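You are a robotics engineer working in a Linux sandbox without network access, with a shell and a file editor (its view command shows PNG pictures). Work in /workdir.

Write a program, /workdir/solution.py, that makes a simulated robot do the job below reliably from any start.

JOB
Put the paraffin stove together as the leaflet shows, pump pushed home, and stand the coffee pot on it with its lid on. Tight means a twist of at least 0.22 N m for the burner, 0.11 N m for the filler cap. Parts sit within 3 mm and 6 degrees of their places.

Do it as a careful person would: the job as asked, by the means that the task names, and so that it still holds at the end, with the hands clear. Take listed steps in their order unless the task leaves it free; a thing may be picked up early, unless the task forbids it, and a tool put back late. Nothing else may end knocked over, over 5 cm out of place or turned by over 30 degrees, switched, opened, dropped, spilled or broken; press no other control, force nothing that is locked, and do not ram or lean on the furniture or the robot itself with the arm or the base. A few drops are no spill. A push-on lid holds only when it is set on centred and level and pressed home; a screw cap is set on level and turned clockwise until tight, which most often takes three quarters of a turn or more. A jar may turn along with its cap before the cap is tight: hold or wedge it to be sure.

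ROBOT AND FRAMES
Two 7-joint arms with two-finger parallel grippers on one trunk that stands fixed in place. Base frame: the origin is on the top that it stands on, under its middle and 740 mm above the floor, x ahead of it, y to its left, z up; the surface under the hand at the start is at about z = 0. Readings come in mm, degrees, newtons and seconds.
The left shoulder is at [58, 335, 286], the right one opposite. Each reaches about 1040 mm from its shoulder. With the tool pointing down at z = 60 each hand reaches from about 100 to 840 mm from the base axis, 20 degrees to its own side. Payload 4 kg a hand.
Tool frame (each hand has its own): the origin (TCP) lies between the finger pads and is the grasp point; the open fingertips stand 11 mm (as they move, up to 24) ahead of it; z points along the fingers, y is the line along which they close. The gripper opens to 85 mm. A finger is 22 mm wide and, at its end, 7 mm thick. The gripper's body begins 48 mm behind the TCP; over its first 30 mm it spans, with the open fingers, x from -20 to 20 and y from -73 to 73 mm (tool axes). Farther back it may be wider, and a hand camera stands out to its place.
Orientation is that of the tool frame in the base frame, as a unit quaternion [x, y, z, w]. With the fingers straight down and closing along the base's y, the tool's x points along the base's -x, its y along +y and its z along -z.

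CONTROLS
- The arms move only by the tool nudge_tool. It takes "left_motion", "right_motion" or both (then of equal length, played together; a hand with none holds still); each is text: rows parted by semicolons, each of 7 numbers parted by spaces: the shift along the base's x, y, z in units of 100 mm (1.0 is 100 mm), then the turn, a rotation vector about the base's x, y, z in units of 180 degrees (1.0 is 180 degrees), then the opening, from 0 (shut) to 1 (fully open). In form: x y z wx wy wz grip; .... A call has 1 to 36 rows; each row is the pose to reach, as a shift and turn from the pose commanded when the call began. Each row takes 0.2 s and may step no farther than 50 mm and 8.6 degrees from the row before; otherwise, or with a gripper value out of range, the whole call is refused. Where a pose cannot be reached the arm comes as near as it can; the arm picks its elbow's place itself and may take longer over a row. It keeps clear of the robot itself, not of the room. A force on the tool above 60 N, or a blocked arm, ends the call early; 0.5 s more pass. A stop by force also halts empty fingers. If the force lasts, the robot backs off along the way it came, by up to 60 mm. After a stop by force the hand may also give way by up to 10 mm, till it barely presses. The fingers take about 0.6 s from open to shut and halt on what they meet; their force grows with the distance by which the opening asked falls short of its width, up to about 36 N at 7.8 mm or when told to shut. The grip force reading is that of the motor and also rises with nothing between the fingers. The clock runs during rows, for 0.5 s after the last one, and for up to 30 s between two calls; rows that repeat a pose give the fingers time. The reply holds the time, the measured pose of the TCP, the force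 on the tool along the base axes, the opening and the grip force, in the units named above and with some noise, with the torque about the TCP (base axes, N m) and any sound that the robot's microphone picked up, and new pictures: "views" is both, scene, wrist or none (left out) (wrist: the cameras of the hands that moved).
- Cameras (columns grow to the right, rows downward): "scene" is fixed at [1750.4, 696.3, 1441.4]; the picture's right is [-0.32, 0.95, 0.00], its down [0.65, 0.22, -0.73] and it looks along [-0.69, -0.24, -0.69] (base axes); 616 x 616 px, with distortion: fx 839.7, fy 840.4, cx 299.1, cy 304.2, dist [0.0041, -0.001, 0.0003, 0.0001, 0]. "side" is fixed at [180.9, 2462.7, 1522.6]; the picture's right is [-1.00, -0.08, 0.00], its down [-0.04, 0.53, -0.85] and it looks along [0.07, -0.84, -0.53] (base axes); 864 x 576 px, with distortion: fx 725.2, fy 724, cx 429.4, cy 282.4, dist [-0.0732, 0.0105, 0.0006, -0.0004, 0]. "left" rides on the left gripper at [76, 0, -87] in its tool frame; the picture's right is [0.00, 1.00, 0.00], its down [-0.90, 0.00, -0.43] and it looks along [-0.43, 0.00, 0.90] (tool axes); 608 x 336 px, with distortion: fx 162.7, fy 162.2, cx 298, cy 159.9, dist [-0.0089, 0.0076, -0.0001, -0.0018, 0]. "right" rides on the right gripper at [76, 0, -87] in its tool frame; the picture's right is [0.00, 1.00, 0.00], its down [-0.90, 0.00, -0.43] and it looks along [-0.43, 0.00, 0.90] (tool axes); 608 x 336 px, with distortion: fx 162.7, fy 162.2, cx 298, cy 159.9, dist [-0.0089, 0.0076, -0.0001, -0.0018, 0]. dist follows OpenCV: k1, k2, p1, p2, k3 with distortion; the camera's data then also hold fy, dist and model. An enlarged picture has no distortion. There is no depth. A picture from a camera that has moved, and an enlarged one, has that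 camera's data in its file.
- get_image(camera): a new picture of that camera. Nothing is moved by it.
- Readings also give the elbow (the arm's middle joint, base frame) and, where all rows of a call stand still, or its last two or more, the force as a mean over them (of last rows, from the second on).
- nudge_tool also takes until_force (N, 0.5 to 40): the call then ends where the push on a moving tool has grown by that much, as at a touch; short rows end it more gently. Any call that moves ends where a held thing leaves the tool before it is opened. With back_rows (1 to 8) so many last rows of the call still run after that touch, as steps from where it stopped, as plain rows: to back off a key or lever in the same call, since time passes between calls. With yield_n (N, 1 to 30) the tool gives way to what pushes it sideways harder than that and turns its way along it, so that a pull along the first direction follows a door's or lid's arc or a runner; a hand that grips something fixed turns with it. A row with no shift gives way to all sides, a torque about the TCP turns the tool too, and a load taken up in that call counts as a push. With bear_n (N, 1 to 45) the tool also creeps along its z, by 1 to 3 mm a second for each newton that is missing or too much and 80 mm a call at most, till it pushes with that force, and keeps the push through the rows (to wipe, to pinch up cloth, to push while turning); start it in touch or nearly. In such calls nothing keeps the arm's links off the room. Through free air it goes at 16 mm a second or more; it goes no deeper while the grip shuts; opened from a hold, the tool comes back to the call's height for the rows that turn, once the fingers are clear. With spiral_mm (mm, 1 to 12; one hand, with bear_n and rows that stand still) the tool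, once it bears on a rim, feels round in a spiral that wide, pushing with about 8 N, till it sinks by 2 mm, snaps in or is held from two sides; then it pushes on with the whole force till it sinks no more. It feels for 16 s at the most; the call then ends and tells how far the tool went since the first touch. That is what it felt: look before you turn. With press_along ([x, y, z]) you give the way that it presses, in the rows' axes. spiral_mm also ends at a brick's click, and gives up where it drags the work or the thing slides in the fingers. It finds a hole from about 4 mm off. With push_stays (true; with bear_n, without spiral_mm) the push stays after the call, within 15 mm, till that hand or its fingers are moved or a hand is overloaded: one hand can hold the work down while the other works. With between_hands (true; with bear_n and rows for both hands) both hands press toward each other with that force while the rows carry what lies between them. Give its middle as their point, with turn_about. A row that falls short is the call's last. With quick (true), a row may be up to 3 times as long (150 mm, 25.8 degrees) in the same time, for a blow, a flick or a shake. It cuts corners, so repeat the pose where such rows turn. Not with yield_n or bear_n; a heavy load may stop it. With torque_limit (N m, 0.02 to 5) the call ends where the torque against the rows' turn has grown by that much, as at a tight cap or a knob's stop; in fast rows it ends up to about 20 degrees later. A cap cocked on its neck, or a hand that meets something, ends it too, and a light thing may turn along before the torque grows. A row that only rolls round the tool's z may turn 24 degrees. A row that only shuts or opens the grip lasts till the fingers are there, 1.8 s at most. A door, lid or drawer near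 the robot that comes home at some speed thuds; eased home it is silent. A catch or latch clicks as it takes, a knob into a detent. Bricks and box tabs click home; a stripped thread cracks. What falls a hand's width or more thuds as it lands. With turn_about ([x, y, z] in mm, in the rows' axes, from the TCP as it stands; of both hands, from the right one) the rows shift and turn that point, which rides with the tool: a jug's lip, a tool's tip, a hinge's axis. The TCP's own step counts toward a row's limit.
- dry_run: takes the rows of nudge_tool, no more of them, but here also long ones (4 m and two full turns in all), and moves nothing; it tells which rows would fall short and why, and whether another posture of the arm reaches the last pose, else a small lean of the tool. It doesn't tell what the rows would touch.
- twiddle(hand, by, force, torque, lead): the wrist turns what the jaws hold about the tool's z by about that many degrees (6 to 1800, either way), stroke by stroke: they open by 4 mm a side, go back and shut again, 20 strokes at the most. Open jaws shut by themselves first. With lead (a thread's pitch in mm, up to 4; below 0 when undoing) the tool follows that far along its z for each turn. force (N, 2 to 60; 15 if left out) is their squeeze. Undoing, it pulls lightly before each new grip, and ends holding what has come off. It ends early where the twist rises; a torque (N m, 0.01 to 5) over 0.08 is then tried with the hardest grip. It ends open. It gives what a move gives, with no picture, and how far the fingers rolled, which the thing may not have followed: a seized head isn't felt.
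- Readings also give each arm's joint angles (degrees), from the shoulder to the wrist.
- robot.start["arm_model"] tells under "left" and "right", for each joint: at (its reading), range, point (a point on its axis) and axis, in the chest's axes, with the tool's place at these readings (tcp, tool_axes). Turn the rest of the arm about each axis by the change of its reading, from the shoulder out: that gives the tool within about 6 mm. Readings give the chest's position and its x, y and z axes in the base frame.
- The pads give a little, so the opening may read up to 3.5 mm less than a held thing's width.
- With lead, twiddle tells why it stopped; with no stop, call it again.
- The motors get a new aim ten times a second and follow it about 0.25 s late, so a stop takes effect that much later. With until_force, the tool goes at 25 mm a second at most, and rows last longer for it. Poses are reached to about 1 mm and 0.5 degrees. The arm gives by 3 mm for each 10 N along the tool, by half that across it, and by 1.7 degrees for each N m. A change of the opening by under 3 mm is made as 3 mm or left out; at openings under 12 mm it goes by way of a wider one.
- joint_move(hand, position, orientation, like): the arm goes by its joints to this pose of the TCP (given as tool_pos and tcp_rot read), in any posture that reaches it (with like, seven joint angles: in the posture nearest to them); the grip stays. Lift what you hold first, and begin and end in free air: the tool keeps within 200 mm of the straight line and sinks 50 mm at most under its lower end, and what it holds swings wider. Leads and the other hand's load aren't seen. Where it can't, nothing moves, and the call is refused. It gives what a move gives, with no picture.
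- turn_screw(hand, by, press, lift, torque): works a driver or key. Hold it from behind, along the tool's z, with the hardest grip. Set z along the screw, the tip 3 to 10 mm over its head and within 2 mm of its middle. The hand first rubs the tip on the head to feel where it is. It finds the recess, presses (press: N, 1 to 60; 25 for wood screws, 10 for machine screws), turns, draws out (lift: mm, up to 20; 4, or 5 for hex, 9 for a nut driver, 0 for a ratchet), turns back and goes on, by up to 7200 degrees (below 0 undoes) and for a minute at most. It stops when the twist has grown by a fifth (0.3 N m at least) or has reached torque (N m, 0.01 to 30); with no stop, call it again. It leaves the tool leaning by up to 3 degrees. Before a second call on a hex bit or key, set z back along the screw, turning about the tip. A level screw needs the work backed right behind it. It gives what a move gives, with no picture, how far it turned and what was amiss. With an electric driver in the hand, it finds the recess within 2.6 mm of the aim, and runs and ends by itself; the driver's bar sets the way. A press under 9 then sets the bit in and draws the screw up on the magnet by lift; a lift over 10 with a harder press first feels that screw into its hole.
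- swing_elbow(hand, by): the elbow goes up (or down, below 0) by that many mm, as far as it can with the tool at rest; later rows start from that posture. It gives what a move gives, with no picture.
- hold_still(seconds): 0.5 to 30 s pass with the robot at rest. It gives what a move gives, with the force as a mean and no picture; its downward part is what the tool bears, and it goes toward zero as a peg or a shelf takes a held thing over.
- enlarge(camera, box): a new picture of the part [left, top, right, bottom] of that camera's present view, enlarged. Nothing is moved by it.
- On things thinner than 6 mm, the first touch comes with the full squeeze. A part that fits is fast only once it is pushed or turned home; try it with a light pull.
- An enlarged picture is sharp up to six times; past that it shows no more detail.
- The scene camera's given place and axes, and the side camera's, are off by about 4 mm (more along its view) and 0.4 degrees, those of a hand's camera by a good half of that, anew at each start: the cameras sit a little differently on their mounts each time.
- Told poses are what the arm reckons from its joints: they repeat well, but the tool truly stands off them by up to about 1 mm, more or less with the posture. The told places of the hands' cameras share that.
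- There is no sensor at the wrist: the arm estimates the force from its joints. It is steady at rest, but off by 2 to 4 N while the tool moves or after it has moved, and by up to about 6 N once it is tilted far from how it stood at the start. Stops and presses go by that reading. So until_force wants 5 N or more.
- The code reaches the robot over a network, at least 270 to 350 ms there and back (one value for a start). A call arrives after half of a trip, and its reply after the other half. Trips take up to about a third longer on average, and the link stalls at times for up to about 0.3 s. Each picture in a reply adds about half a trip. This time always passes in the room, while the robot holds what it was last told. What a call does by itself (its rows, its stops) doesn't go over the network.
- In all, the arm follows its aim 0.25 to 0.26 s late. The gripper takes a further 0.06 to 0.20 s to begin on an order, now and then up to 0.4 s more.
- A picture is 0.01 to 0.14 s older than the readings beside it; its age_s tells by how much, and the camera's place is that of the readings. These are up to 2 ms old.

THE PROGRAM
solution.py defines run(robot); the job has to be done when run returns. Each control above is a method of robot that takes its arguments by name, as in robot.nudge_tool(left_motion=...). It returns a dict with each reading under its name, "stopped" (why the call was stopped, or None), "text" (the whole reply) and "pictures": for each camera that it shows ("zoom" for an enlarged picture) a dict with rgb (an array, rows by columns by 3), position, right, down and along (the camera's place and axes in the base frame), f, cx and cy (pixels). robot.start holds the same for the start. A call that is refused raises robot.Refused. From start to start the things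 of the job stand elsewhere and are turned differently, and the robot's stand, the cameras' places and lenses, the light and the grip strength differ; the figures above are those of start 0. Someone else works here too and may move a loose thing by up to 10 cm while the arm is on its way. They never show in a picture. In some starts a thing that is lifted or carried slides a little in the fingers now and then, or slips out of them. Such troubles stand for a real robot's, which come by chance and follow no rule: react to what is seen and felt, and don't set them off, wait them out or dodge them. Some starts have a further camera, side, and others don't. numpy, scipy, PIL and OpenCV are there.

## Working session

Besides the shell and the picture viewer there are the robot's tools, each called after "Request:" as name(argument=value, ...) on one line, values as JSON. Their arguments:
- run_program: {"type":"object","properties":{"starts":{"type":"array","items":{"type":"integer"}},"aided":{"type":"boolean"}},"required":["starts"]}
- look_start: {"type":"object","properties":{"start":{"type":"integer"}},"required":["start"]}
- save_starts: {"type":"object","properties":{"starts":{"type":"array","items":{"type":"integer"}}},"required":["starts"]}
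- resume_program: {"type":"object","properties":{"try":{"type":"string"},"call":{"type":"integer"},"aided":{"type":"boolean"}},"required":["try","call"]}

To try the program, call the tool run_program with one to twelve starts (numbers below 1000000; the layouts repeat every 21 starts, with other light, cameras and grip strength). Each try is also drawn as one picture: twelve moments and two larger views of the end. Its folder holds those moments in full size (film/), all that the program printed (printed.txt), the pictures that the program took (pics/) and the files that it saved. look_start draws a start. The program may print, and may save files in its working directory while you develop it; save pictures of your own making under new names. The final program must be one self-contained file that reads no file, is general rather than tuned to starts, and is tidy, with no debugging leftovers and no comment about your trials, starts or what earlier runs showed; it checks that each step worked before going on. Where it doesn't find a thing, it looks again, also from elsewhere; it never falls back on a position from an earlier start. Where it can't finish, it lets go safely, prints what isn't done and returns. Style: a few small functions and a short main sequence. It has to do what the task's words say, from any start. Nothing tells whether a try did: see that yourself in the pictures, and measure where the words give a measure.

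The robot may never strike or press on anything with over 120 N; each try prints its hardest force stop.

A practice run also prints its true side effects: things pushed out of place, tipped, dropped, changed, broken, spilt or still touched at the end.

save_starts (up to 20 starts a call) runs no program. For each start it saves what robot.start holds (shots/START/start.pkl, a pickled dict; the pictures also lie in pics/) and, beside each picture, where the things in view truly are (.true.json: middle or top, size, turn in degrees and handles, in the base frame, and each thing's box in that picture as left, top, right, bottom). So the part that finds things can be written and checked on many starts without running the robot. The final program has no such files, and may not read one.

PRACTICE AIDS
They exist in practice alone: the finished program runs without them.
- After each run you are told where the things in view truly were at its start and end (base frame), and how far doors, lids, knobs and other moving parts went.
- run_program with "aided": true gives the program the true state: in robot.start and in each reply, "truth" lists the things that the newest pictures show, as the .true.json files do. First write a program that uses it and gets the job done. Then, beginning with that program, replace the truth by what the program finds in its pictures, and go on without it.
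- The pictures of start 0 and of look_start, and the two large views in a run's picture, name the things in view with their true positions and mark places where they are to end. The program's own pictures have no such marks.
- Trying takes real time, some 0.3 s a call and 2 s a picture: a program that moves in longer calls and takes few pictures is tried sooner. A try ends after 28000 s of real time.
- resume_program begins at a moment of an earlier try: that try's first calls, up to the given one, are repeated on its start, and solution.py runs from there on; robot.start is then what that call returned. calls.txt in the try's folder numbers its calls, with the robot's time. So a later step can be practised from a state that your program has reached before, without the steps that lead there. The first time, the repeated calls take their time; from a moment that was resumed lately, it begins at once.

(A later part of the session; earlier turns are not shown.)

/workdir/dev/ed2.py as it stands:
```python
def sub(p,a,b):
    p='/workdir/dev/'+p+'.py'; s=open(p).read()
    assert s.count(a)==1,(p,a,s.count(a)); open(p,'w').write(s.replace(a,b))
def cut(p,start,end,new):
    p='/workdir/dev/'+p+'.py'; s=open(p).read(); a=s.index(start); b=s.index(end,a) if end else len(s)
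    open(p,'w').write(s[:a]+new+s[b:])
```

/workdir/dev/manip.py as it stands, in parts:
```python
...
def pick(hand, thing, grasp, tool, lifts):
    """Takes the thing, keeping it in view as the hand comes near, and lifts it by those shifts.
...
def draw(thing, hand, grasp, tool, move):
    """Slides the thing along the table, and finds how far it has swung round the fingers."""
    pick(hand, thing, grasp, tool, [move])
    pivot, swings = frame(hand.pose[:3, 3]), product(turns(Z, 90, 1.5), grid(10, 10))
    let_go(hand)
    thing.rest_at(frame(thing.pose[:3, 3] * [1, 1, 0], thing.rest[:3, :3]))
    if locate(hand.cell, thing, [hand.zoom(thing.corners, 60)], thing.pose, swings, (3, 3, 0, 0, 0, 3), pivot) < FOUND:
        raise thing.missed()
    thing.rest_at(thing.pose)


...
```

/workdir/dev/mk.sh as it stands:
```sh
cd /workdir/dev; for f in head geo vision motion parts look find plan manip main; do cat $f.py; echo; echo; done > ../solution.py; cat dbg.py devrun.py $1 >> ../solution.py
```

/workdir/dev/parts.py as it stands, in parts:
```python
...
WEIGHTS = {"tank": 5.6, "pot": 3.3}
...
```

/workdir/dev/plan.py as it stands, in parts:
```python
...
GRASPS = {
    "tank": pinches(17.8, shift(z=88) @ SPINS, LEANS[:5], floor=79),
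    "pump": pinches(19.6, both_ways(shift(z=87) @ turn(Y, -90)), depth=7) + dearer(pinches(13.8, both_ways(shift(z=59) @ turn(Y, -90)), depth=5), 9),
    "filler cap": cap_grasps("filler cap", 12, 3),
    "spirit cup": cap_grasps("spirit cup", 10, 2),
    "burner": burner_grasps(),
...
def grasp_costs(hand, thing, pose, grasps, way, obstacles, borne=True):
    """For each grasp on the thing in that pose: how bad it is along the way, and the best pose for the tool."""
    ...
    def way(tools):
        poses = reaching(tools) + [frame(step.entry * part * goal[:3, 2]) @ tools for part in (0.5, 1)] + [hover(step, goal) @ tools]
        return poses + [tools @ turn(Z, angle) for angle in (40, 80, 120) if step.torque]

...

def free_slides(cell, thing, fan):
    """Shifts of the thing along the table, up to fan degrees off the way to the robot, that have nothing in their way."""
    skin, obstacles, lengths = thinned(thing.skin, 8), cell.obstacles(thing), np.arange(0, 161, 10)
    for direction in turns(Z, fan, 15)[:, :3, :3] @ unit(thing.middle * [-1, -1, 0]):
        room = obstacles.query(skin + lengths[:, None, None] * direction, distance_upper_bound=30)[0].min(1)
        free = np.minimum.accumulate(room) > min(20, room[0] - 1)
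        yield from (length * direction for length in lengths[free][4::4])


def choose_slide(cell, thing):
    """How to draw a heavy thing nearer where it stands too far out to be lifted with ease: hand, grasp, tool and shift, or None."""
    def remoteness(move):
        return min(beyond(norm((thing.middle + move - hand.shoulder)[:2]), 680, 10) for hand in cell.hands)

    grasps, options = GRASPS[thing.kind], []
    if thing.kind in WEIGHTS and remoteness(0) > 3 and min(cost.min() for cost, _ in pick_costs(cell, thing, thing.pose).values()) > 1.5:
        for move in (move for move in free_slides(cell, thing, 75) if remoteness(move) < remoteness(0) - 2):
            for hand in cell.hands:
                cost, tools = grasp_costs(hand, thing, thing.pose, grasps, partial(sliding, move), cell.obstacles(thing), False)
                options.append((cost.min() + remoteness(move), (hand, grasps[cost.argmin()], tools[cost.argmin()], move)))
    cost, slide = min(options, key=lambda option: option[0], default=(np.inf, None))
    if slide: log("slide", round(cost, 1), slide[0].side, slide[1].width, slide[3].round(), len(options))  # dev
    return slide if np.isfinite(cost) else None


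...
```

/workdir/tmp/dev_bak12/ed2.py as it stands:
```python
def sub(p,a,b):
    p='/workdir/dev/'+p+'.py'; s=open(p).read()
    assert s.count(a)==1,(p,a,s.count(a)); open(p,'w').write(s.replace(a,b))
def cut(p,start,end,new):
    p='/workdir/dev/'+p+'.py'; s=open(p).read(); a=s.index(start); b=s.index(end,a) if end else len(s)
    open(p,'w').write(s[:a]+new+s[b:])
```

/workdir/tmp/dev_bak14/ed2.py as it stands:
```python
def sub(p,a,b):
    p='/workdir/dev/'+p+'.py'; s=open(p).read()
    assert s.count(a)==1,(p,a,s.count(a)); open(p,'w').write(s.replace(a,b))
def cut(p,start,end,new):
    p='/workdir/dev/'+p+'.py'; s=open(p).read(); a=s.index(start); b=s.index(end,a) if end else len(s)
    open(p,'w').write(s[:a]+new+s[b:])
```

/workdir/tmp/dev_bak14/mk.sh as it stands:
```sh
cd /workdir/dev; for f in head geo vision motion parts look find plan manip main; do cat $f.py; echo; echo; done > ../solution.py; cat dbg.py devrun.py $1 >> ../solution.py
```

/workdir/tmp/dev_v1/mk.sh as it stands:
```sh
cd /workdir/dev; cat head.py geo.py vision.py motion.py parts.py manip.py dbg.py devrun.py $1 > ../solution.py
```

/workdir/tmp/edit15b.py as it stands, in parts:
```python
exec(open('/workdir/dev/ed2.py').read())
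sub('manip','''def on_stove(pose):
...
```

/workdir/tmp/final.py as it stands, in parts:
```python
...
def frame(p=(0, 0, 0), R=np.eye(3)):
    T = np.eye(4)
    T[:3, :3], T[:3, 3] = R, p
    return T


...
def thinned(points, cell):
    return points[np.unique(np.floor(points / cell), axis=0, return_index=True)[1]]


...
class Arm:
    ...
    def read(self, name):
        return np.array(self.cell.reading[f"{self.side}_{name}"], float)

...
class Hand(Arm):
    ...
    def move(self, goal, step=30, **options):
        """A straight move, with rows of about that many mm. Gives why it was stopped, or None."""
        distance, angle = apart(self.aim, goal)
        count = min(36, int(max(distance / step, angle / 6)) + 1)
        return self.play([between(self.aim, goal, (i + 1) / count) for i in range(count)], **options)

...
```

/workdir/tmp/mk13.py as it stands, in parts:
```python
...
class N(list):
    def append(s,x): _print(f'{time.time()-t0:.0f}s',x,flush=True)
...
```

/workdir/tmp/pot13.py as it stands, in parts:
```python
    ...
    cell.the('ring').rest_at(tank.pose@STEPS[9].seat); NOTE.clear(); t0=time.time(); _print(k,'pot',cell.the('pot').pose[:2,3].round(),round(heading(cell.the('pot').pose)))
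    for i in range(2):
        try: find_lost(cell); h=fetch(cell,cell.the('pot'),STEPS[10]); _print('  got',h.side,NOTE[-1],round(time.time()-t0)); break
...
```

```bash
cd /workdir && cp dev/plan.py tmp/plan_15.py && cat > tmp/edit16.py <<'E'
exec(open('/workdir/dev/ed2.py').read())
sub('manip','''    pick(hand, thing, grasp, tool, [move])
''','''    pick(hand, thing, grasp, tool, [])
    hand.move(frame(move) @ hand.aim, 10)
''')
sub('plan','''def free_slides(cell, thing, fan):
    """Shifts of the thing along the table, up to fan degrees off the way to the robot, that have nothing in their way."""
    skin, obstacles, lengths = thinned(thing.skin, 8), cell.obstacles(thing), np.arange(0, 161, 10)
''','''def free_slides(cell, thing, fan, before=0 * X):
    """Shifts of the thing along the table, up to fan degrees off the way to the robot, that have nothing in their way
    after an earlier one."""
    skin, obstacles, lengths = thinned(thing.skin, 8) + before, cell.obstacles(thing), np.arange(0, 161, 10)
''')
sub('plan','''    grasps, options = GRASPS[thing.kind], []
    if thing.kind in WEIGHTS''','''    def prospect(move):
        return min((remoteness(move + more) for more in free_slides(cell, thing, 75, move)), default=remoteness(move))

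    grasps, options = GRASPS[thing.kind], []
    if thing.kind in WEIGHTS''')
sub('plan','''            for hand in cell.hands:
                cost, tools = grasp_costs(hand, thing, thing.pose, grasps, partial(sliding, move), cell.obstacles(thing), False)
                options.append((cost.min() + remoteness(move), (hand''','''            left = remoteness(move) + prospect(move)
            for hand in cell.hands:
                cost, tools = grasp_costs(hand, thing, thing.pose, grasps, partial(sliding, move), cell.obstacles(thing), False)
                options.append((cost.min() + left, (hand''')
E
python3 tmp/edit16.py; sed -i 's/for i in range(2):/for i in range(1):/' tmp/pot13.py
(OMP_NUM_THREADS=1 timeout 550 sh -c 'for s in 0 0.3; do python3 tmp/pot13.py new $s 13; done; python3 tmp/pot13.py new 0.5 12 9 34 55' > tmp/a.txt 2>&1 &) ; OMP_NUM_THREADS=1 timeout 550 sh -c 'for s in 0.7 1; do python3 tmp/pot13.py new $s 13; done;  python3 tmp/pot13.py new 0.5 76 97 118 33' > tmp/b.txt 2>&1; sleep 20; cat tmp/a.txt; echo; cat tmp/b.txt
```

```text
13 pot [1002.   -1.] 78
  drawn right 13 [-113. -113.    0.] -> [ 889. -114.] 78
  drawn right 8 [ -97. -127.    0.] -> [ 792. -241.] 78
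  got right R5.6 13
13 pot [1002.   -1.] 78
  drawn right 13 [-113. -113.    0.] -> [ 898. -118.] 72
  drawn right 8 [-111.  -46.    0.] -> [ 787. -163.] 72
  drawn right 4 [-78.  16.   0.] -> [ 709. -147.] 72
  got right R2.7 22
12 pot [960. -34.] 94
  drawn left 11 [-156.  -36.    0.] -> [855. -42.] 128
  drawn right 8 [-156.  -34.    0.] -> [698. -76.] 128
  got right R0.7 25
9 pot [872.  91.] 171
  drawn left 7 [-97. -70.   0.] -> [775.  20.] 171
  drawn left 5 [-34. -21.   0.] -> [741.  -1.] 171
  got right R7.3 8
34 pot [1013.   -5.] -145
  drawn right 11 [ -81. -138.    0.] -> [ 921. -130.] -135
  drawn right 11 [-148.  -60.    0.] -> [ 783. -202.] -144
  got right R3.6 13
55 pot [979.  -0.] 152
  drawn right 11 [ -41. -155.    0.] -> [939. -96.] -172
  drawn right 11 [-146.  -65.    0.] -> [ 792. -154.] -168
  drawn right 4 [-118.   23.    0.] -> [ 674. -131.] -168
  got right R0.7 21

13 pot [1002.   -1.] 78
  drawn right 13 [-113. -113.    0.] -> [ 909. -124.] 64
  drawn right 8 [-119.  -15.    0.] -> [ 790. -139.] 64
  drawn right 4 [-80.  -7.   0.] -> [ 710. -146.] 64
  got right R2.7 22
13 pot [1002.   -1.] 78
  drawn right 13 [-113. -113.    0.] -> [ 916. -130.] 57
  drawn right 8 [-119.  -14.    0.] -> [ 797. -144.] 57
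  drawn right 4 [-120.  -10.    0.] -> [ 678. -154.] 57
  got right R0.9 24
76 pot [1021.  -29.] 100
  drawn left 11 [-39.  -9.   0.] -> [1000.  -30.] 111
  drawn left 11 [ -46. -153.    0.] -> [1003. -133.] 152
  drawn right 11 [-159.  -21.    0.] -> [ 850. -135.] 163
  drawn right 7 [-130.  -94.    0.] -> [ 720. -229.] 163
  got right R3.9 28
97 pot [979. -18.] -90
  drawn right 11 [ -82. -137.    0.] -> [ 911. -159.] -99
  drawn right 11 [-159.  -14.    0.] -> [ 795. -194.] -126
  drawn right 4 [-78.  19.   0.] -> [ 717. -175.] -126
  got right R1.4 30
118 pot [1008.   -6.] 140
  drawn right 11 [ -81. -138.    0.] -> [941. -89.] 175
  drawn right 11 [-158.  -27.    0.] -> [ 783. -110.] 178
  drawn right 4 [-96. -72.   0.] -> [ 687. -182.] 178
  got right R0.9 23
33 pot [932. -17.] -174
  drawn right 11 [-155.  -39.    0.] -> [776. -53.] -172
  drawn right 5 [-118.  -23.    0.] -> [658. -76.] -172
  got right R0.7 18
```

```bash
cd /workdir && sh dev/mk.sh none.py && cp solution.py tmp/solution_038.py && OMP_NUM_THREADS=1 timeout 300 python3 dev/mock.py 19 | cut -c1-250
```

```text
19 46s 256 T7.2 |pum L2.7 |fil R3.5 |spi L0.5 |bur L7.8 |sma R1.4 |lar R0.7 |leg R4.3 |leg R1.7 |leg R0.9 |rin L0.6 |pot R0.7 |lid L0.4
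```

Request:
run_program(starts=[290,293,294,295,298,302,303,306,307])

```text
start 290: the program ran to its end; ended at 2395 s after 928 calls; force stops 0; side effects: none; picture: runs/038_start290/film.png
truly, at the start (base frame, mm): stove tank middle [171.0, -87.0, 52.0], turned -179.0 degrees; pump plunger middle [175.0, -265.0, 20.0], turned -6.0 degrees; spirit cup middle [443.0, -84.0, 7.0], turned -35.0 degrees; small burner cap middle [443.0, -321.0, 10.0], turned -91.0 degrees; large burner cap middle [271.0, -272.0, 14.0], turned -142.0 degrees; stove leg middle [346.0, 62.0, 99.0], turned 147.0 degrees; stove leg middle [373.0, 104.0, 99.0], turned 147.0 degrees; stove leg middle [400.0, 146.0, 99.0], turned 147.0 degrees; pot ring middle [286.0, 324.0, 5.0], turned 106.0 degrees; copper coffee pot middle [346.0, -520.0, 46.0], turned 124.0 degrees; coffee pot lid middle [392.0, -210.0, 21.0], turned 153.0 degrees; filler cap middle [205.0, 159.0, 9.0], turned 144.0 degrees; burner middle [412.0, -37.0, 20.0], turned -97.0 degrees; leg stand middle [368.0, 107.0, 23.0], turned -123.0 degrees; stove leaflet middle [618.0, -320.0, 133.0], turned -91.0 degrees
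truly, at the end (base frame, mm): stove tank middle [216.0, -57.0, 52.0], turned -45.0 degrees; pump plunger middle [271.0, -112.0, 38.0], turned 45.0 degrees; spirit cup middle [218.0, -60.0, 97.0], turned 28.0 degrees; small burner cap middle [218.0, -59.0, 147.0], turned 144.0 degrees; large burner cap middle [218.0, -59.0, 151.0], turned -95.0 degrees; stove leg middle [202.0, -121.0, 102.0], turned -105.0 degrees; stove leg middle [173.0, -13.0, 102.0], turned 135.0 degrees; stove leg middle [281.0, -42.0, 102.0], turned 15.0 degrees; pot ring middle [220.0, -58.0, 181.0], turned 58.0 degrees; copper coffee pot middle [220.0, -58.0, 232.0], turned -45.0 degrees; coffee pot lid middle [220.0, -59.0, 287.0], turned 137.0 degrees; filler cap middle [169.0, -74.0, 87.0], turned -179.0 degrees; burner middle [218.0, -59.0, 122.0], turned -100.0 degrees
Trying again: the burner is not where it was.
The stove is put together and the pot stands on it with its lid on.

start 293: the program ran to its end; ended at 2110 s after 803 calls; force stops 0; side effects: none; picture: runs/038_start293/film.png
truly, at the start (base frame, mm): stove tank middle [466.0, 280.0, 52.0], turned -61.0 degrees; pump plunger middle [611.0, 473.0, 20.0], turned 100.0 degrees; spirit cup middle [700.0, 144.0, 7.0], turned -87.0 degrees; small burner cap middle [505.0, 455.0, 10.0], turned -143.0 degrees; large burner cap middle [605.0, 191.0, 14.0], turned 143.0 degrees; stove leg middle [254.0, 99.0, 99.0], turned -75.0 degrees; stove leg middle [205.0, 86.0, 99.0], turned -75.0 degrees; stove leg middle [157.0, 73.0, 99.0], turned -75.0 degrees; pot ring middle [157.0, -140.0, 5.0], turned -138.0 degrees; copper coffee pot middle [765.0, 603.0, 46.0], turned 10.0 degrees; coffee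 pot lid middle [440.0, 507.0, 21.0], turned 43.0 degrees; filler cap middle [411.0, 24.0, 9.0], turned 147.0 degrees; burner middle [384.0, -38.0, 20.0], turned 46.0 degrees; stove leaflet middle [333.0, 652.0, 133.0], turned 50.0 degrees; burner peg middle [361.0, 71.0, 12.0], turned 45.0 degrees; leg stand middle [207.0, 80.0, 23.0], turned 15.0 degrees
truly, at the end (base frame, mm): stove tank middle [537.0, 57.0, 52.0], turned 45.0 degrees; pump plunger middle [592.0, 111.0, 38.0], turned 135.0 degrees; spirit cup middle [539.0, 58.0, 97.0], turned -53.0 degrees; small burner cap middle [539.0, 58.0, 147.0], turned 85.0 degrees; large burner cap middle [539.0, 58.0, 151.0], turned 86.0 degrees; stove leg middle [602.0, 43.0, 102.0], turned -15.0 degrees; stove leg middle [494.0, 13.0, 102.0], turned -135.0 degrees; stove leg middle [523.0, 121.0, 102.0], turned 105.0 degrees; pot ring middle [539.0, 58.0, 181.0], turned -79.0 degrees; copper coffee pot middle [540.0, 59.0, 232.0], turned 45.0 degrees; coffee pot lid middle [540.0, 58.0, 287.0], turned 118.0 degrees; filler cap middle [555.0, 9.0, 87.0], turned -120.0 degrees; burner middle [539.0, 58.0, 122.0], turned -155.0 degrees
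Trying again: the small cap slipped out of the fingers.
Trying again: the ring is not seen in the middle of its place.
The stove is put together and the pot stands on it with its lid on.

start 294: the program ran to its end; ended at 2217 s after 853 calls; force stops 0; side effects: none; picture: runs/038_start294/film.png
truly, at the start (base frame, mm): stove tank middle [403.0, 166.0, 52.0], turned -133.0 degrees; pump plunger middle [76.0, 101.0, 20.0], turned -41.0 degrees; spirit cup middle [248.0, 300.0, 7.0], turned 10.0 degrees; small burner cap middle [189.0, 192.0, 10.0], turned 76.0 degrees; large burner cap middle [145.0, 245.0, 14.0], turned 88.0 degrees; stove leg middle [532.0, 258.0, 99.0], turned 131.0 degrees; stove leg middle [570.0, 290.0, 99.0], turned 131.0 degrees; stove leg middle [608.0, 323.0, 99.0], turned 131.0 degrees; pot ring middle [644.0, 503.0, 5.0], turned 38.0 degrees; copper coffee pot middle [80.0, -123.0, 46.0], turned 43.0 degrees; coffee pot lid middle [257.0, -14.0, 21.0], turned -116.0 degrees; filler cap middle [282.0, 452.0, 9.0], turned -176.0 degrees; burner middle [537.0, 418.0, 20.0], turned 13.0 degrees; stove leaflet middle [399.0, -204.0, 133.0], turned -139.0 degrees; burner peg middle [382.0, 389.0, 12.0], turned -135.0 degrees; pump rest middle [77.0, 101.0, 11.0], turned -132.0 degrees
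truly, at the end (base frame, mm): stove tank middle [404.0, 167.0, 52.0], turned -133.0 degrees; pump plunger middle [352.0, 110.0, 38.0], turned 137.0 degrees; spirit cup middle [402.0, 165.0, 97.0], turned 22.0 degrees; small burner cap middle [402.0, 165.0, 147.0], turned 77.0 degrees; large burner cap middle [402.0, 165.0, 151.0], turned 63.0 degrees; stove leg middle [339.0, 179.0, 102.0], turned 167.0 degrees; stove leg middle [446.0, 213.0, 102.0], turned 47.0 degrees; stove leg middle [421.0, 104.0, 102.0], turned -73.0 degrees; pot ring middle [403.0, 164.0, 181.0], turned 161.0 degrees; copper coffee pot middle [402.0, 165.0, 232.0], turned -133.0 degrees; coffee pot lid middle [402.0, 165.0, 287.0], turned 156.0 degrees; filler cap middle [385.0, 214.0, 87.0], turned 111.0 degrees; burner middle [402.0, 165.0, 122.0], turned 100.0 degrees
Trying again: the filler cap slipped out of the fingers.
Trying again: the spirit cup slipped out of the fingers.
Trying again: the pot is not seen in the middle of its place.
The stove is put together and the pot stands on it with its lid on.

start 295: the program ran to its end; ended at 1933 s after 734 calls; force stops 0; side effects: none; picture: runs/038_start295/film.png
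truly, at the start (base frame, mm): stove tank middle [235.0, 149.0, 52.0], turned 179.0 degrees; pump plunger middle [219.0, -72.0, 20.0], turned -16.0 degrees; spirit cup middle [355.0, -134.0, 7.0], turned 160.0 degrees; small burner cap middle [292.0, -38.0, 10.0], turned 137.0 degrees; large burner cap middle [481.0, 29.0, 14.0], turned 154.0 degrees; stove leg middle [466.0, 297.0, 99.0], turned -167.0 degrees; stove leg middle [455.0, 346.0, 99.0], turned -167.0 degrees; stove leg middle [443.0, 394.0, 99.0], turned -167.0 degrees; pot ring middle [202.0, 508.0, 5.0], turned 1.0 degrees; copper coffee pot middle [329.0, -312.0, 46.0], turned 16.0 degrees; coffee pot lid middle [419.0, 137.0, 21.0], turned -71.0 degrees; filler cap middle [420.0, 543.0, 9.0], turned -49.0 degrees; burner middle [340.0, 566.0, 20.0], turned 90.0 degrees; pump rest middle [220.0, -71.0, 11.0], turned -107.0 degrees; leg stand middle [449.0, 344.0, 23.0], turned -77.0 degrees; stove leaflet middle [665.0, -41.0, 133.0], turned -89.0 degrees
truly, at the end (base frame, mm): stove tank middle [278.0, 83.0, 52.0], turned -1.0 degrees; pump plunger middle [355.0, 81.0, 38.0], turned 89.0 degrees; spirit cup middle [282.0, 83.0, 97.0], turned -82.0 degrees; small burner cap middle [281.0, 83.0, 147.0], turned -136.0 degrees; large burner cap middle [281.0, 83.0, 151.0], turned -166.0 degrees; stove leg middle [313.0, 27.0, 102.0], turned -61.0 degrees; stove leg middle [217.0, 84.0, 102.0], turned 179.0 degrees; stove leg middle [314.0, 138.0, 102.0], turned 59.0 degrees; pot ring middle [282.0, 84.0, 181.0], turned 15.0 degrees; copper coffee pot middle [280.0, 83.0, 232.0], turned -1.0 degrees; coffee pot lid middle [280.0, 82.0, 287.0], turned 141.0 degrees; filler cap middle [256.0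, 37.0, 87.0], turned -31.0 degrees; burner middle [281.0, 83.0, 122.0], turned -8.0 degrees
The stove is put together and the pot stands on it with its lid on.

start 298: the program ran to its end; ended at 2384 s after 889 calls; force stops 0; side effects: none; picture: runs/038_start298/film.png
truly, at the start (base frame, mm): stove tank middle [509.0, 225.0, 52.0], turned 137.0 degrees; pump plunger middle [628.0, 360.0, 20.0], turned 132.0 degrees; spirit cup middle [202.0, 266.0, 7.0], turned -6.0 degrees; small burner cap middle [763.0, 314.0, 10.0], turned 103.0 degrees; large burner cap middle [618.0, 133.0, 14.0], turned 63.0 degrees; stove leg middle [213.0, 93.0, 99.0], turned -36.0 degrees; stove leg middle [183.0, 52.0, 99.0], turned -36.0 degrees; stove leg middle [154.0, 11.0, 99.0], turned -36.0 degrees; pot ring middle [269.0, -177.0, 5.0], turned -16.0 degrees; copper coffee pot middle [612.0, 560.0, 46.0], turned 88.0 degrees; coffee pot lid middle [375.0, 378.0, 21.0], turned -19.0 degrees; filler cap middle [67.0, 82.0, 9.0], turned 92.0 degrees; burner middle [236.0, -148.0, 30.0], turned 86.0 degrees; burner peg middle [361.0, 71.0, 12.0], turned 45.0 degrees; stove leaflet middle [284.0, 596.0, 133.0], turned 46.0 degrees; leg stand middle [188.0, 49.0, 23.0], turned 54.0 degrees
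truly, at the end (base frame, mm): stove tank middle [417.0, -41.0, 52.0], turned 1.0 degrees; pump plunger middle [495.0, -41.0, 38.0], turned 96.0 degrees; spirit cup middle [420.0, -41.0, 97.0], turned 80.0 degrees; small burner cap middle [420.0, -41.0, 147.0], turned 108.0 degrees; large burner cap middle [420.0, -41.0, 151.0], turned -86.0 degrees; stove leg middle [453.0, -97.0, 102.0], turned -59.0 degrees; stove leg middle [355.0, -42.0, 102.0], turned -179.0 degrees; stove leg middle [451.0, 15.0, 102.0], turned 61.0 degrees; pot ring middle [421.0, -42.0, 181.0], turned 103.0 degrees; copper coffee pot middle [420.0, -42.0, 232.0], turned 0.0 degrees; coffee pot lid middle [420.0, -41.0, 287.0], turned 117.0 degrees; filler cap middle [396.0, -88.0, 87.0], turned 173.0 degrees; burner middle [420.0, -41.0, 122.0], turned -44.0 degrees
Trying again: the left hand missed the burner.
Trying again: the burner slipped out of the fingers.
Trying again: the burner is not where it was.
Trying again: the large cap slipped out of the fingers.
Trying again: the leg has slid in the fingers.
The stove is put together and the pot stands on it with its lid on.

start 302: the program ran to its end; ended at 2409 s after 914 calls; force stops 0; side effects: none; picture: runs/038_start302/film.png
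truly, at the start (base frame, mm): stove tank middle [244.0, 237.0, 52.0], turned -161.0 degrees; pump plunger middle [330.0, 26.0, 20.0], turned 23.0 degrees; spirit cup middle [468.0, 223.0, 7.0], turned 114.0 degrees; small burner cap middle [252.0, -72.0, 10.0], turned -23.0 degrees; large burner cap middle [543.0, 273.0, 14.0], turned 88.0 degrees; stove leg middle [356.0, 431.0, 99.0], turned 153.0 degrees; stove leg middle [378.0, 475.0, 99.0], turned 153.0 degrees; stove leg middle [401.0, 520.0, 99.0], turned 153.0 degrees; pot ring middle [407.0, 714.0, 5.0], turned -174.0 degrees; copper coffee pot middle [443.0, -185.0, 46.0], turned -59.0 degrees; coffee pot lid middle [490.0, 50.0, 21.0], turned 29.0 degrees; filler cap middle [484.0, 441.0, 9.0], turned -123.0 degrees; burner middle [376.0, 601.0, 20.0], turned -39.0 degrees; leg stand middle [373.0, 478.0, 23.0], turned -117.0 degrees; pump rest middle [331.0, 27.0, 11.0], turned -68.0 degrees; burner peg middle [245.0, 445.0, 12.0], turned -90.0 degrees
truly, at the end (base frame, mm): stove tank middle [159.0, 84.0, 52.0], turned -45.0 degrees; pump plunger middle [214.0, 29.0, 38.0], turned -135.0 degrees; spirit cup middle [161.0, 82.0, 97.0], turned 45.0 degrees; small burner cap middle [161.0, 81.0, 147.0], turned -99.0 degrees; large burner cap middle [161.0, 82.0, 151.0], turned -90.0 degrees; stove leg middle [144.0, 19.0, 102.0], turned -105.0 degrees; stove leg middle [116.0, 127.0, 102.0], turned 135.0 degrees; stove leg middle [223.0, 98.0, 102.0], turned 15.0 degrees; pot ring middle [162.0, 81.0, 181.0], turned -84.0 degrees; copper coffee pot middle [161.0, 82.0, 232.0], turned -45.0 degrees; coffee pot lid middle [161.0, 82.0, 287.0], turned 84.0 degrees; filler cap middle [111.0, 66.0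, 87.0], turned 167.0 degrees; burner middle [161.0, 82.0, 122.0], turned 45.0 degrees
Trying again: the spirit cup slipped out of the fingers.
Trying again: the large cap slipped out of the fingers.
Trying again: the lid slipped out of the fingers.
The stove is put together and the pot stands on it with its lid on.

start 303: the program ran to its end; ended at 2843 s after 1155 calls; force stops 0; side effects: none; picture: runs/038_start303/film.png
truly, at the start (base frame, mm): stove tank middle [447.0, -33.0, 52.0], turned -16.0 degrees; pump plunger middle [717.0, -103.0, 20.0], turned 90.0 degrees; spirit cup middle [817.0, -153.0, 7.0], turned -34.0 degrees; small burner cap middle [613.0, -239.0, 10.0], turned 127.0 degrees; large burner cap middle [611.0, -113.0, 14.0], turned 152.0 degrees; stove leg middle [416.0, 171.0, 99.0], turned -91.0 degrees; stove leg middle [366.0, 172.0, 99.0], turned -91.0 degrees; stove leg middle [316.0, 173.0, 99.0], turned -91.0 degrees; pot ring middle [60.0, -152.0, 5.0], turned -88.0 degrees; copper coffee pot middle [872.0, 91.0, 46.0], turned 171.0 degrees; coffee pot lid middle [658.0, 106.0, 21.0], turned 14.0 degrees; filler cap middle [225.0, 8.0, 9.0], turned -127.0 degrees; burner middle [554.0, -180.0, 20.0], turned 93.0 degrees; leg stand middle [366.0, 166.0, 23.0], turned -1.0 degrees; stove leaflet middle [684.0, 294.0, 133.0], turned -1.0 degrees; burner peg middle [305.0, -105.0, 12.0], turned 0.0 degrees
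truly, at the end (base frame, mm): stove tank middle [447.0, -33.0, 52.0], turned -17.0 degrees; pump plunger middle [520.0, -55.0, 38.0], turned -107.0 degrees; spirit cup middle [450.0, -34.0, 97.0], turned 70.0 degrees; small burner cap middle [449.0, -33.0, 147.0], turned 83.0 degrees; large burner cap middle [449.0, -33.0, 151.0], turned 178.0 degrees; stove leg middle [463.0, -96.0, 102.0], turned -77.0 degrees; stove leg middle [388.0, -14.0, 102.0], turned 163.0 degrees; stove leg middle [496.0, 11.0, 102.0], turned 43.0 degrees; pot ring middle [450.0, -33.0, 181.0], turned -167.0 degrees; copper coffee pot middle [450.0, -33.0, 232.0], turned -17.0 degrees; coffee pot lid middle [450.0, -32.0, 287.0], turned 10.0 degrees; filler cap middle [413.0, -70.0, 87.0], turned -29.0 degrees; burner middle [449.0, -33.0, 122.0], turned 118.0 degrees
Trying again: the large cap is not where it was.
Trying again: the ring is not seen in the middle of its place.
Trying again: the pot is not seen in the middle of its place.
Trying again: the pot is not seen in the middle of its place.
Trying again: the ring is not seen in the middle of its place.
Trying again: the pot is not seen in the middle of its place.
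The stove is put together and the pot stands on it with its lid on.

start 306: the program ran to its end; ended at 2137 s after 784 calls; force stops 0; side effects: none; picture: runs/038_start306/film.png
truly, at the start (base frame, mm): stove tank middle [464.0, -3.0, 52.0], turned -98.0 degrees; pump plunger middle [684.0, -231.0, 20.0], turned 85.0 degrees; spirit cup middle [640.0, -121.0, 7.0], turned 157.0 degrees; small burner cap middle [445.0, -201.0, 10.0], turned -49.0 degrees; large burner cap middle [548.0, 147.0, 14.0], turned 110.0 degrees; stove leg middle [252.0, 76.0, 99.0], turned -70.0 degrees; stove leg middle [205.0, 59.0, 99.0], turned -70.0 degrees; stove leg middle [158.0, 41.0, 99.0], turned -70.0 degrees; pot ring middle [169.0, -161.0, 5.0], turned -82.0 degrees; copper coffee pot middle [960.0, -34.0, 46.0], turned 94.0 degrees; coffee pot lid middle [668.0, 59.0, 21.0], turned 121.0 degrees; filler cap middle [402.0, 269.0, 9.0], turned -135.0 degrees; burner middle [148.0, -175.0, 23.0], turned -77.0 degrees; burner peg middle [305.0, -105.0, 12.0], turned 0.0 degrees; leg stand middle [207.0, 53.0, 23.0], turned 20.0 degrees; pump rest middle [683.0, -230.0, 11.0], turned -6.0 degrees
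truly, at the end (base frame, mm): stove tank middle [463.0, -3.0, 52.0], turned -98.0 degrees; pump plunger middle [452.0, -80.0, 38.0], turned -8.0 degrees; small burner cap middle [463.0, -6.0, 147.0], turned -21.0 degrees; large burner cap middle [462.0, -6.0, 151.0], turned -138.0 degrees; stove leg middle [403.0, -30.0, 102.0], turned -158.0 degrees; stove leg middle [472.0, 58.0, 102.0], turned 82.0 degrees; stove leg middle [513.0, -46.0, 102.0], turned -38.0 degrees; pot ring middle [464.0, -6.0, 181.0], turned 32.0 degrees; copper coffee pot middle [463.0, -7.0, 232.0], turned -98.0 degrees; coffee pot lid middle [463.0, -5.0, 287.0], turned -96.0 degrees; filler cap middle [420.0, 24.0, 87.0], turned -90.0 degrees; burner middle [463.0, -6.0, 122.0], turned 104.0 degrees
The stove is put together and the pot stands on it with its lid on.

start 307: the program ran to its end; ended at 2162 s after 799 calls; force stops 0; side effects: none; picture: runs/038_start307/film.png
truly, at the start (base frame, mm): stove tank middle [553.0, -9.0, 52.0], turned -18.0 degrees; pump plunger middle [823.0, -10.0, 20.0], turned 113.0 degrees; spirit cup middle [662.0, -253.0, 7.0], turned -145.0 degrees; small burner cap middle [732.0, -72.0, 10.0], turned 142.0 degrees; large burner cap middle [465.0, 163.0, 14.0], turned -70.0 degrees; stove leg middle [382.0, 123.0, 99.0], turned -91.0 degrees; stove leg middle [332.0, 124.0, 99.0], turned -91.0 degrees; stove leg middle [282.0, 125.0, 99.0], turned -91.0 degrees; pot ring middle [215.0, -82.0, 5.0], turned -93.0 degrees; copper coffee pot middle [1002.0, -1.0, 46.0], turned 78.0 degrees; coffee pot lid middle [750.0, 105.0, 21.0], turned -6.0 degrees; filler cap middle [657.0, -179.0, 9.0], turned -165.0 degrees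; burner middle [740.0, -167.0, 20.0], turned -4.0 degrees; leg stand middle [332.0, 118.0, 23.0], turned -1.0 degrees; burner peg middle [405.0, -105.0, 12.0], turned 0.0 degrees
truly, at the end (base frame, mm): stove tank middle [552.0, -9.0, 52.0], turned -17.0 degrees; pump plunger middle [625.0, -32.0, 38.0], turned -107.0 degrees; spirit cup middle [555.0, -10.0, 97.0], turned -72.0 degrees; large burner cap middle [554.0, -9.0, 151.0], turned -152.0 degrees; stove leg middle [568.0, -72.0, 102.0], turned -77.0 degrees; stove leg middle [493.0, 10.0, 102.0], turned 163.0 degrees; stove leg middle [602.0, 34.0, 102.0], turned 43.0 degrees; pot ring middle [555.0, -10.0, 181.0], turned -51.0 degrees; copper coffee pot middle [554.0, -11.0, 232.0], turned -17.0 degrees; coffee pot lid middle [555.0, -10.0, 287.0], turned -38.0 degrees; filler cap middle [518.0, -46.0, 87.0], turned 172.0 degrees; burner middle [554.0, -9.0, 122.0], turned 74.0 degrees
The stove is put together and the pot stands on it with its lid on.
```

```bash
cd /workdir; for d in runs/038_*; do echo -n "${d:5} "; awk '/^== (ring|pot|lid)/{ printf "%s%s/%s ", substr($2,1,1), $4, $10 } /FAILED the (ring|pot|lid)/{printf "!! "}' $d/log.txt | sed 's/\(r[0-9.]*\)\/[0-9.]*/\1/g'; echo; done; grep -h "^slide\|^plan pot" runs/038_start30[367]/log.txt; awk '/###### ring/{f=1} f' runs/038_start303/log.txt | grep "^==\|^####\|^!!\|^plan\|lowered" | cut -c1-200
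```

```text
038_start290 r1.0 r1.2 p1.5/0.2 r1.8 p2.1/0.0 l0.9/0.2 
038_start293 r1.5 !! r1.1 r0.7 p0.9/0.3 r1.0 p0.3/0.4 l0.5/0.3 
038_start294 r1.1 r1.3 p1.9/0.5 !! r1.2 r1.9 p0.4/0.3 r1.8 p0.1/0.2 l0.2/0.3 
038_start295 r0.9 r1.9 p1.7/0.4 r1.5 p1.6/0.2 l0.6/0.3 
038_start298 r0.3 r1.0 p0.5/0.7 r0.5 p1.4/0.4 l0.7/0.4 
038_start302 r1.0 r1.1 p0.3/0.3 !! r1.1 p0.2/0.3 r0.7 p0.4/0.6 l0.3/0.2 
038_start303 r1.9 !! r0.6 r0.5 p2.1/0.8 !! r0.5 r1.5 p1.9/0.3 !! r1.5 r2.6 !! r0.1 r0.8 p1.9/0.4 r1.3 p2.6/0.9 !! r1.1 r0.5 p1.1/0.4 r1.0 p1.8/1.0 l0.2/0.4 
038_start306 r1.2 r1.4 p0.4/0.1 r1.4 p1.0/0.5 l1.5/0.3 
038_start307 r0.6 r0.9 p1.7/0.7 r0.9 p1.6/0.2 l1.2/0.5 
slide 23.0 left 6.666666666666666 [-97. -70.   0.] 20
slide 17.3 left 5.333333333333333 [-34. -21.   0.] 2
plan pot right 7.1 grasp 22 first 5.2 None
plan pot left 0.7 grasp 15 first 0.3 None
plan pot left 0.7 grasp 15 first 0.3 None
plan pot left 0.3 grasp 15 first 0.3 None
plan pot left 0.7 grasp 15 first 0.3 None
plan pot left 0.7 grasp 15 first 0.3 None
slide 21.9 left 11 [-156.  -36.    0.] 78
slide 14.0 right 11 [-141.  -75.    0.] 62
slide 0.5 right 4.0 [-79. -14.   0.] 20
plan pot right 0.7 grasp 8 first 0.3 None
slide 53.5 right 13 [-113. -113.    0.] 42
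slide 16.7 right 8.0 [-111.  -47.    0.] 36
slide 0.6 right 4.0 [-78.  16.   0.] 46
plan pot right 2.7 grasp 47 first 1.3 None
###### ring
plan ring left 0.6 grasp 0 first 0.2 None
   lowered 1.17
###### review
== ring off 1.9 (limit 1.4) z 0.0 mm 0.4 deg [1.92 0.01 0.02] ypr [ 0.28 -0.26 -0.27] world [ 1.8 -0.5  0. ] base [448.82 -32.97   1.87] ypr [-16.86   0.01   0.  ]
!!!! FAILED the ring is not seen in the middle of its place
###### ring
plan ring left 0.6 grasp 0 first 0.3 None
   lowered -0.02
###### review
== ring off 0.6 (limit 1.5) z 0.2 mm 0.3 deg [-0.65  0.01  0.23] ypr [0.11 0.16 0.23] world [-0.6  0.2  0.2] base [449.31 -33.46  -1.75] ypr [-17.26   0.01   0.  ]
###### pot
plan pot right 7.1 grasp 22 first 5.2 None
   lowered 0.22
###### review
== ring off 0.5 (limit 2.4) z -0.4 mm 0.2 deg [-0.1  -0.45 -0.42] ypr [ 0.09 -0.16 -0.08] world [-0.2 -0.4 -0.4] base [448.95 -33.05   1.72] ypr [-17.03   0.01   0.  ]
== pot off 2.1 (limit 1.7) z -0.1 mm 0.8 deg [-1.78 -0.49 -0.1 ] ypr [ 0.71 -0.37 -0.01] world [-2.1  0.1 -0.1] base [449.28 -33.07   1.7 ] ypr [-16.99   0.01   0.  ]
!!!! FAILED the pot is not seen in the middle of its place
###### review
== ring off 0.5 (limit 1.5) z -0.4 mm 0.2 deg [-0.14 -0.46 -0.39] ypr [-0.12 -0.18 -0.11] world [-0.3 -0.4 -0.4] base [449.33 -33.2    1.68] ypr [-17.03   0.01   0.  ]
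###### pot
plan pot left 0.7 grasp 15 first 0.3 None
   lowered 0.75
###### review
== ring off 1.5 (limit 2.4) z -0.2 mm 0.4 deg [-1.46  0.28 -0.2 ] ypr [ 0.53  0.24 -0.33] world [-1.3  0.7 -0.2] base [449.54 -33.23  -1.95] ypr [-17.29   0.01   0.  ]
== pot off 1.9 (limit 1.8) z 0.1 mm 0.3 deg [-1.27  1.1   0.12] ypr [-0.17 -0.14 -0.17] world [-1.   1.6  0.1] base [449.63 -33.19  -2.17] ypr [-17.27   0.01   0.  ]
!!!! FAILED the pot is not seen in the middle of its place
###### review
== ring off 1.5 (limit 1.5) z -0.2 mm 0.4 deg [-1.56  0.16 -0.21] ypr [ 0.68  0.29 -0.34] world [-1.4  0.6 -0.2] base [449.63 -33.19  -1.84] ypr [-17.2    0.01   0.  ]
###### pot
plan pot left 0.7 grasp 15 first 0.3 None
   lowered 1.07
###### review
== ring off 2.6 (limit 2.4) z -0.1 mm 0.3 deg [-2.41  1.07 -0.09] ypr [ 0.56  0.19 -0.2 ] world [-2.   1.8 -0.1] base [449.3  -33.41  -1.78] ypr [-17.29   0.01   0.  ]
!!!! FAILED the ring is not seen in the middle of its place
plan pot left 0.3 grasp 15 first 0.3 None
###### ring
plan ring left 0.6 grasp 9 first 0.3 None
   lowered 0.88
###### review
== ring off 0.1 (limit 1.7) z 0.2 mm 0.2 deg [0.04 0.13 0.22] ypr [-0.02  0.17  0.16] world [0.1 0.1 0.2] base [449.36 -33.55  -1.69] ypr [-17.23   0.01   0.  ]
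###### pot
plan pot left 0.7 grasp 15 first 0.3 None
   lowered 1.0
###### review
== ring off 0.8 (limit 2.5) z -0.3 mm 0.2 deg [ 0.07  0.76 -0.25] ypr [ 0.19  0.17 -0.1 ] world [ 0.3  0.7 -0.2] base [449.38 -33.35  -1.74] ypr [-17.18   0.01   0.  ]
== pot off 1.9 (limit 2.0) z -0.1 mm 0.4 deg [-0.52  1.63 -0.11] ypr [-0.38 -0.18 -0.15] world [-0.1  1.9 -0.1] base [449.43 -33.32  -1.91] ypr [-17.15   0.01   0.  ]
###### lid
plan lid left 0.4 grasp 0 first 0.1 None
   lowered 0.33
###### review
== ring off 1.3 (limit 2.5) z -0.4 mm 0.4 deg [ 0.03  1.25 -0.39] ypr [ 0.22  0.11 -0.4 ] world [ 0.4  1.2 -0.4] base [449.21 -33.27  -1.74] ypr [-17.2    0.01   0.  ]
== pot off 2.6 (limit 2.5) z -0.5 mm 0.9 deg [-0.27  1.85 -0.49] ypr [-0.05 -0.16 -0.91] world [ 0.4  2.6 -0.5] base [449.2  -33.27  -1.91] ypr [-17.18   0.01   0.  ]
!!!! FAILED the pot is not seen in the middle of its place
###### review
== ring off 1.1 (limit 1.7) z -0.4 mm 0.4 deg [-0.01  1.11 -0.36] ypr [-0.04  0.2  -0.38] world [ 0.3  1.1 -0.4] base [449.6  -33.35  -2.08] ypr [-17.29   0.01   0.  ]
plan lid left 0.3 grasp 0 first 0.3 None
###### pot
plan pot left 0.7 grasp 15 first 0.3 None
   lowered 1.28
###### review
== ring off 0.5 (limit 2.5) z -0.4 mm 0.5 deg [-0.12  0.49 -0.4 ] ypr [-0.1   0.28 -0.45] world [ 0.1  0.5 -0.4] base [449.19 -33.44  -1.51] ypr [-17.27   0.01   0.  ]
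== pot off 1.1 (limit 2.1) z -0.1 mm 0.4 deg [-0.12  0.89 -0.08] ypr [-0.3  -0.15 -0.21] world [ 0.1  1.1 -0.1] base [449.2  -33.42  -1.68] ypr [-17.24   0.01   0.  ]
###### lid
plan lid right 0.5 grasp 0 first 0.2 None
   lowered 0.15
###### review
== ring off 1.0 (limit 2.5) z -0.4 mm 0.4 deg [-0.06  0.93 -0.39] ypr [ 0.28  0.24 -0.3 ] world [ 0.2  0.9 -0.4] base [449.19 -33.45  -1.59] ypr [-17.24   0.01   0.  ]
== pot off 1.8 (limit 2.7) z -0.5 mm 1.0 deg [-0.14  0.93 -0.49] ypr [ 0.02  0.04 -1.02] world [ 0.4  1.7 -0.5] base [449.18 -33.43  -1.75] ypr [-17.25   0.01   0.  ]
== lid off 0.2 (limit 2.5) z 0.3 mm 0.4 deg [0.17 0.31 0.34] ypr [-0.04 -0.18  0.38] world [0.2 0.1 0.3] base [449.83 -32.2  183.95] ypr [-17.34   0.    -0.  ]
```

View /workdir/runs/038_start307/film.png

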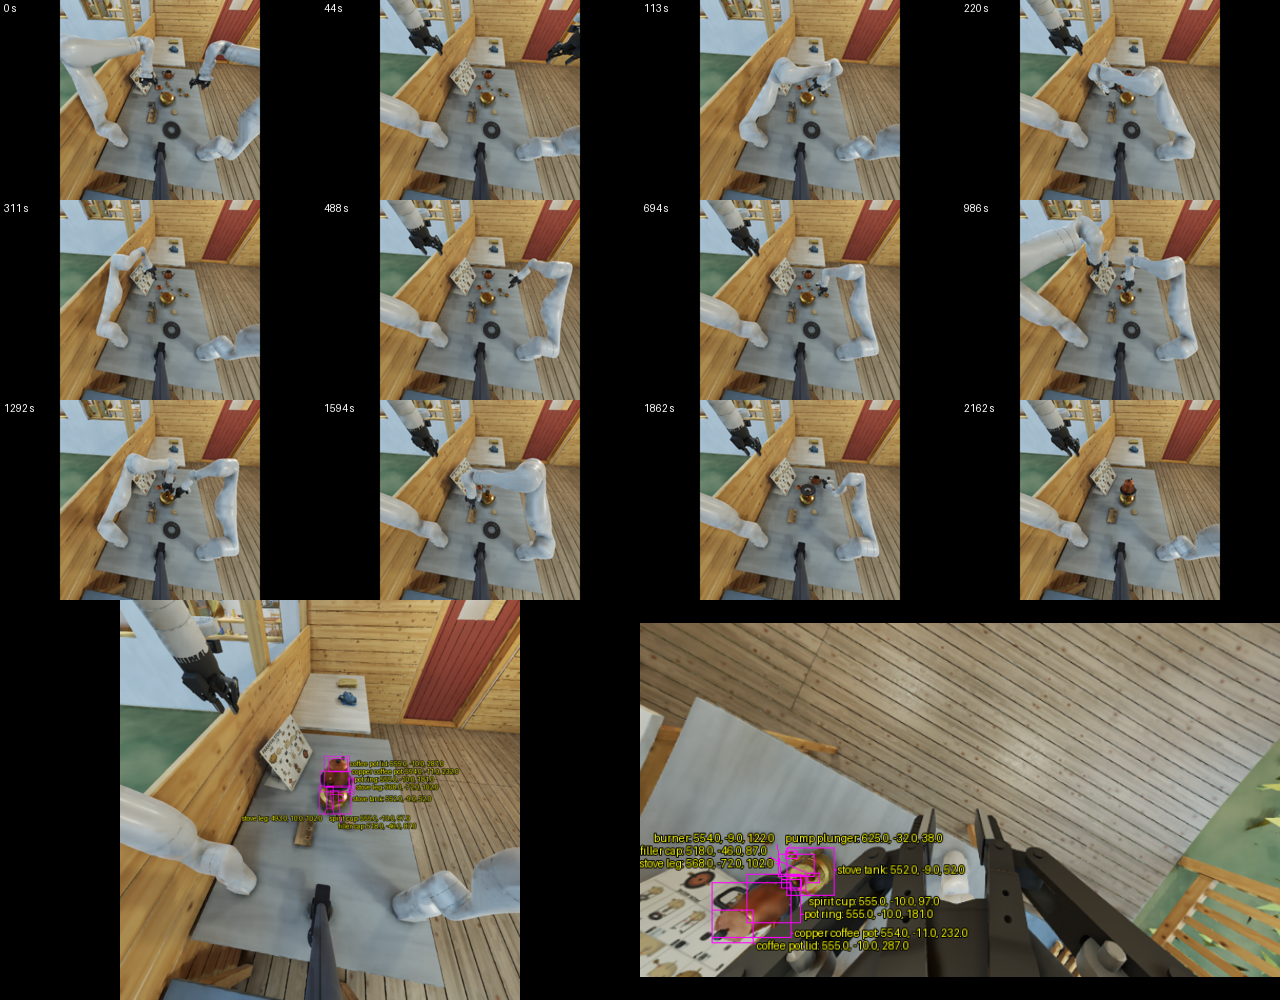

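```bash
cd /workdir && grep -h "twiddled" runs/03[678]_*/log.txt | sed -E 's/^   twiddled [-0-9.]+ [-0-9.]+ //; s/[0-9]+(\.[0-9]+)?/N/g' | sort | uniq -c | sort -rn | cut -c1-300; echo; grep -h " twiddle " runs/038_start295/log.txt | cut -c1-520 | tail -4; echo; grep -h "twiddled" runs/03[678]_*/log.txt | grep -v None | grep -oE "[0-9.]+ N ?m" | sort | uniq -c
```

```text
    524 None
    108 the twist at the wrist rose to the torque asked for

#391 t=1223.2 twiddle {'by': 120, 'lead': 1.5, 'torque': 0.35, 'force': 20} L p=[279.7, 82.0, 148.5] F=[0.9, 2.2, -0.8] T=[-0.12, 0.22, 0.16] w=70.6 g=0.2 fingers rolled: 120.0 | strokes: 2
#393 t=1236.5 twiddle {'by': 120, 'lead': 1.5, 'torque': 0.35, 'force': 20} L p=[279.7, 81.7, 148.7] F=[0.6, 0.7, -1.3] T=[-0.01, 0.39, 0.18] w=70.9 g=0.1 fingers rolled: 120.0 | strokes: 2
#395 t=1255.1 twiddle {'by': 120, 'lead': 1.5, 'torque': 0.35, 'force': 20} L p=[280.4, 82.6, 147.1] F=[-0.7, 1.7, -1.5] T=[-0.42, -0.06, 0.32] w=70.6 g=0.2 fingers rolled: 32.0 | strokes: 2 | stopped: the twist at the wrist rose to the torque asked for
#397 t=1269.0 twiddle {'by': 120, 'lead': 1.5, 'torque': 0.35, 'force': 20} L p=[280.0, 82.6, 147.6] F=[-0.7, 1.4, -1.5] T=[-0.32, 0.06, 0.39] w=71.3 g=0.1 fingers rolled: 1.0 | strokes: 2 | stopped: the twist at the wrist rose to the torque asked for
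```

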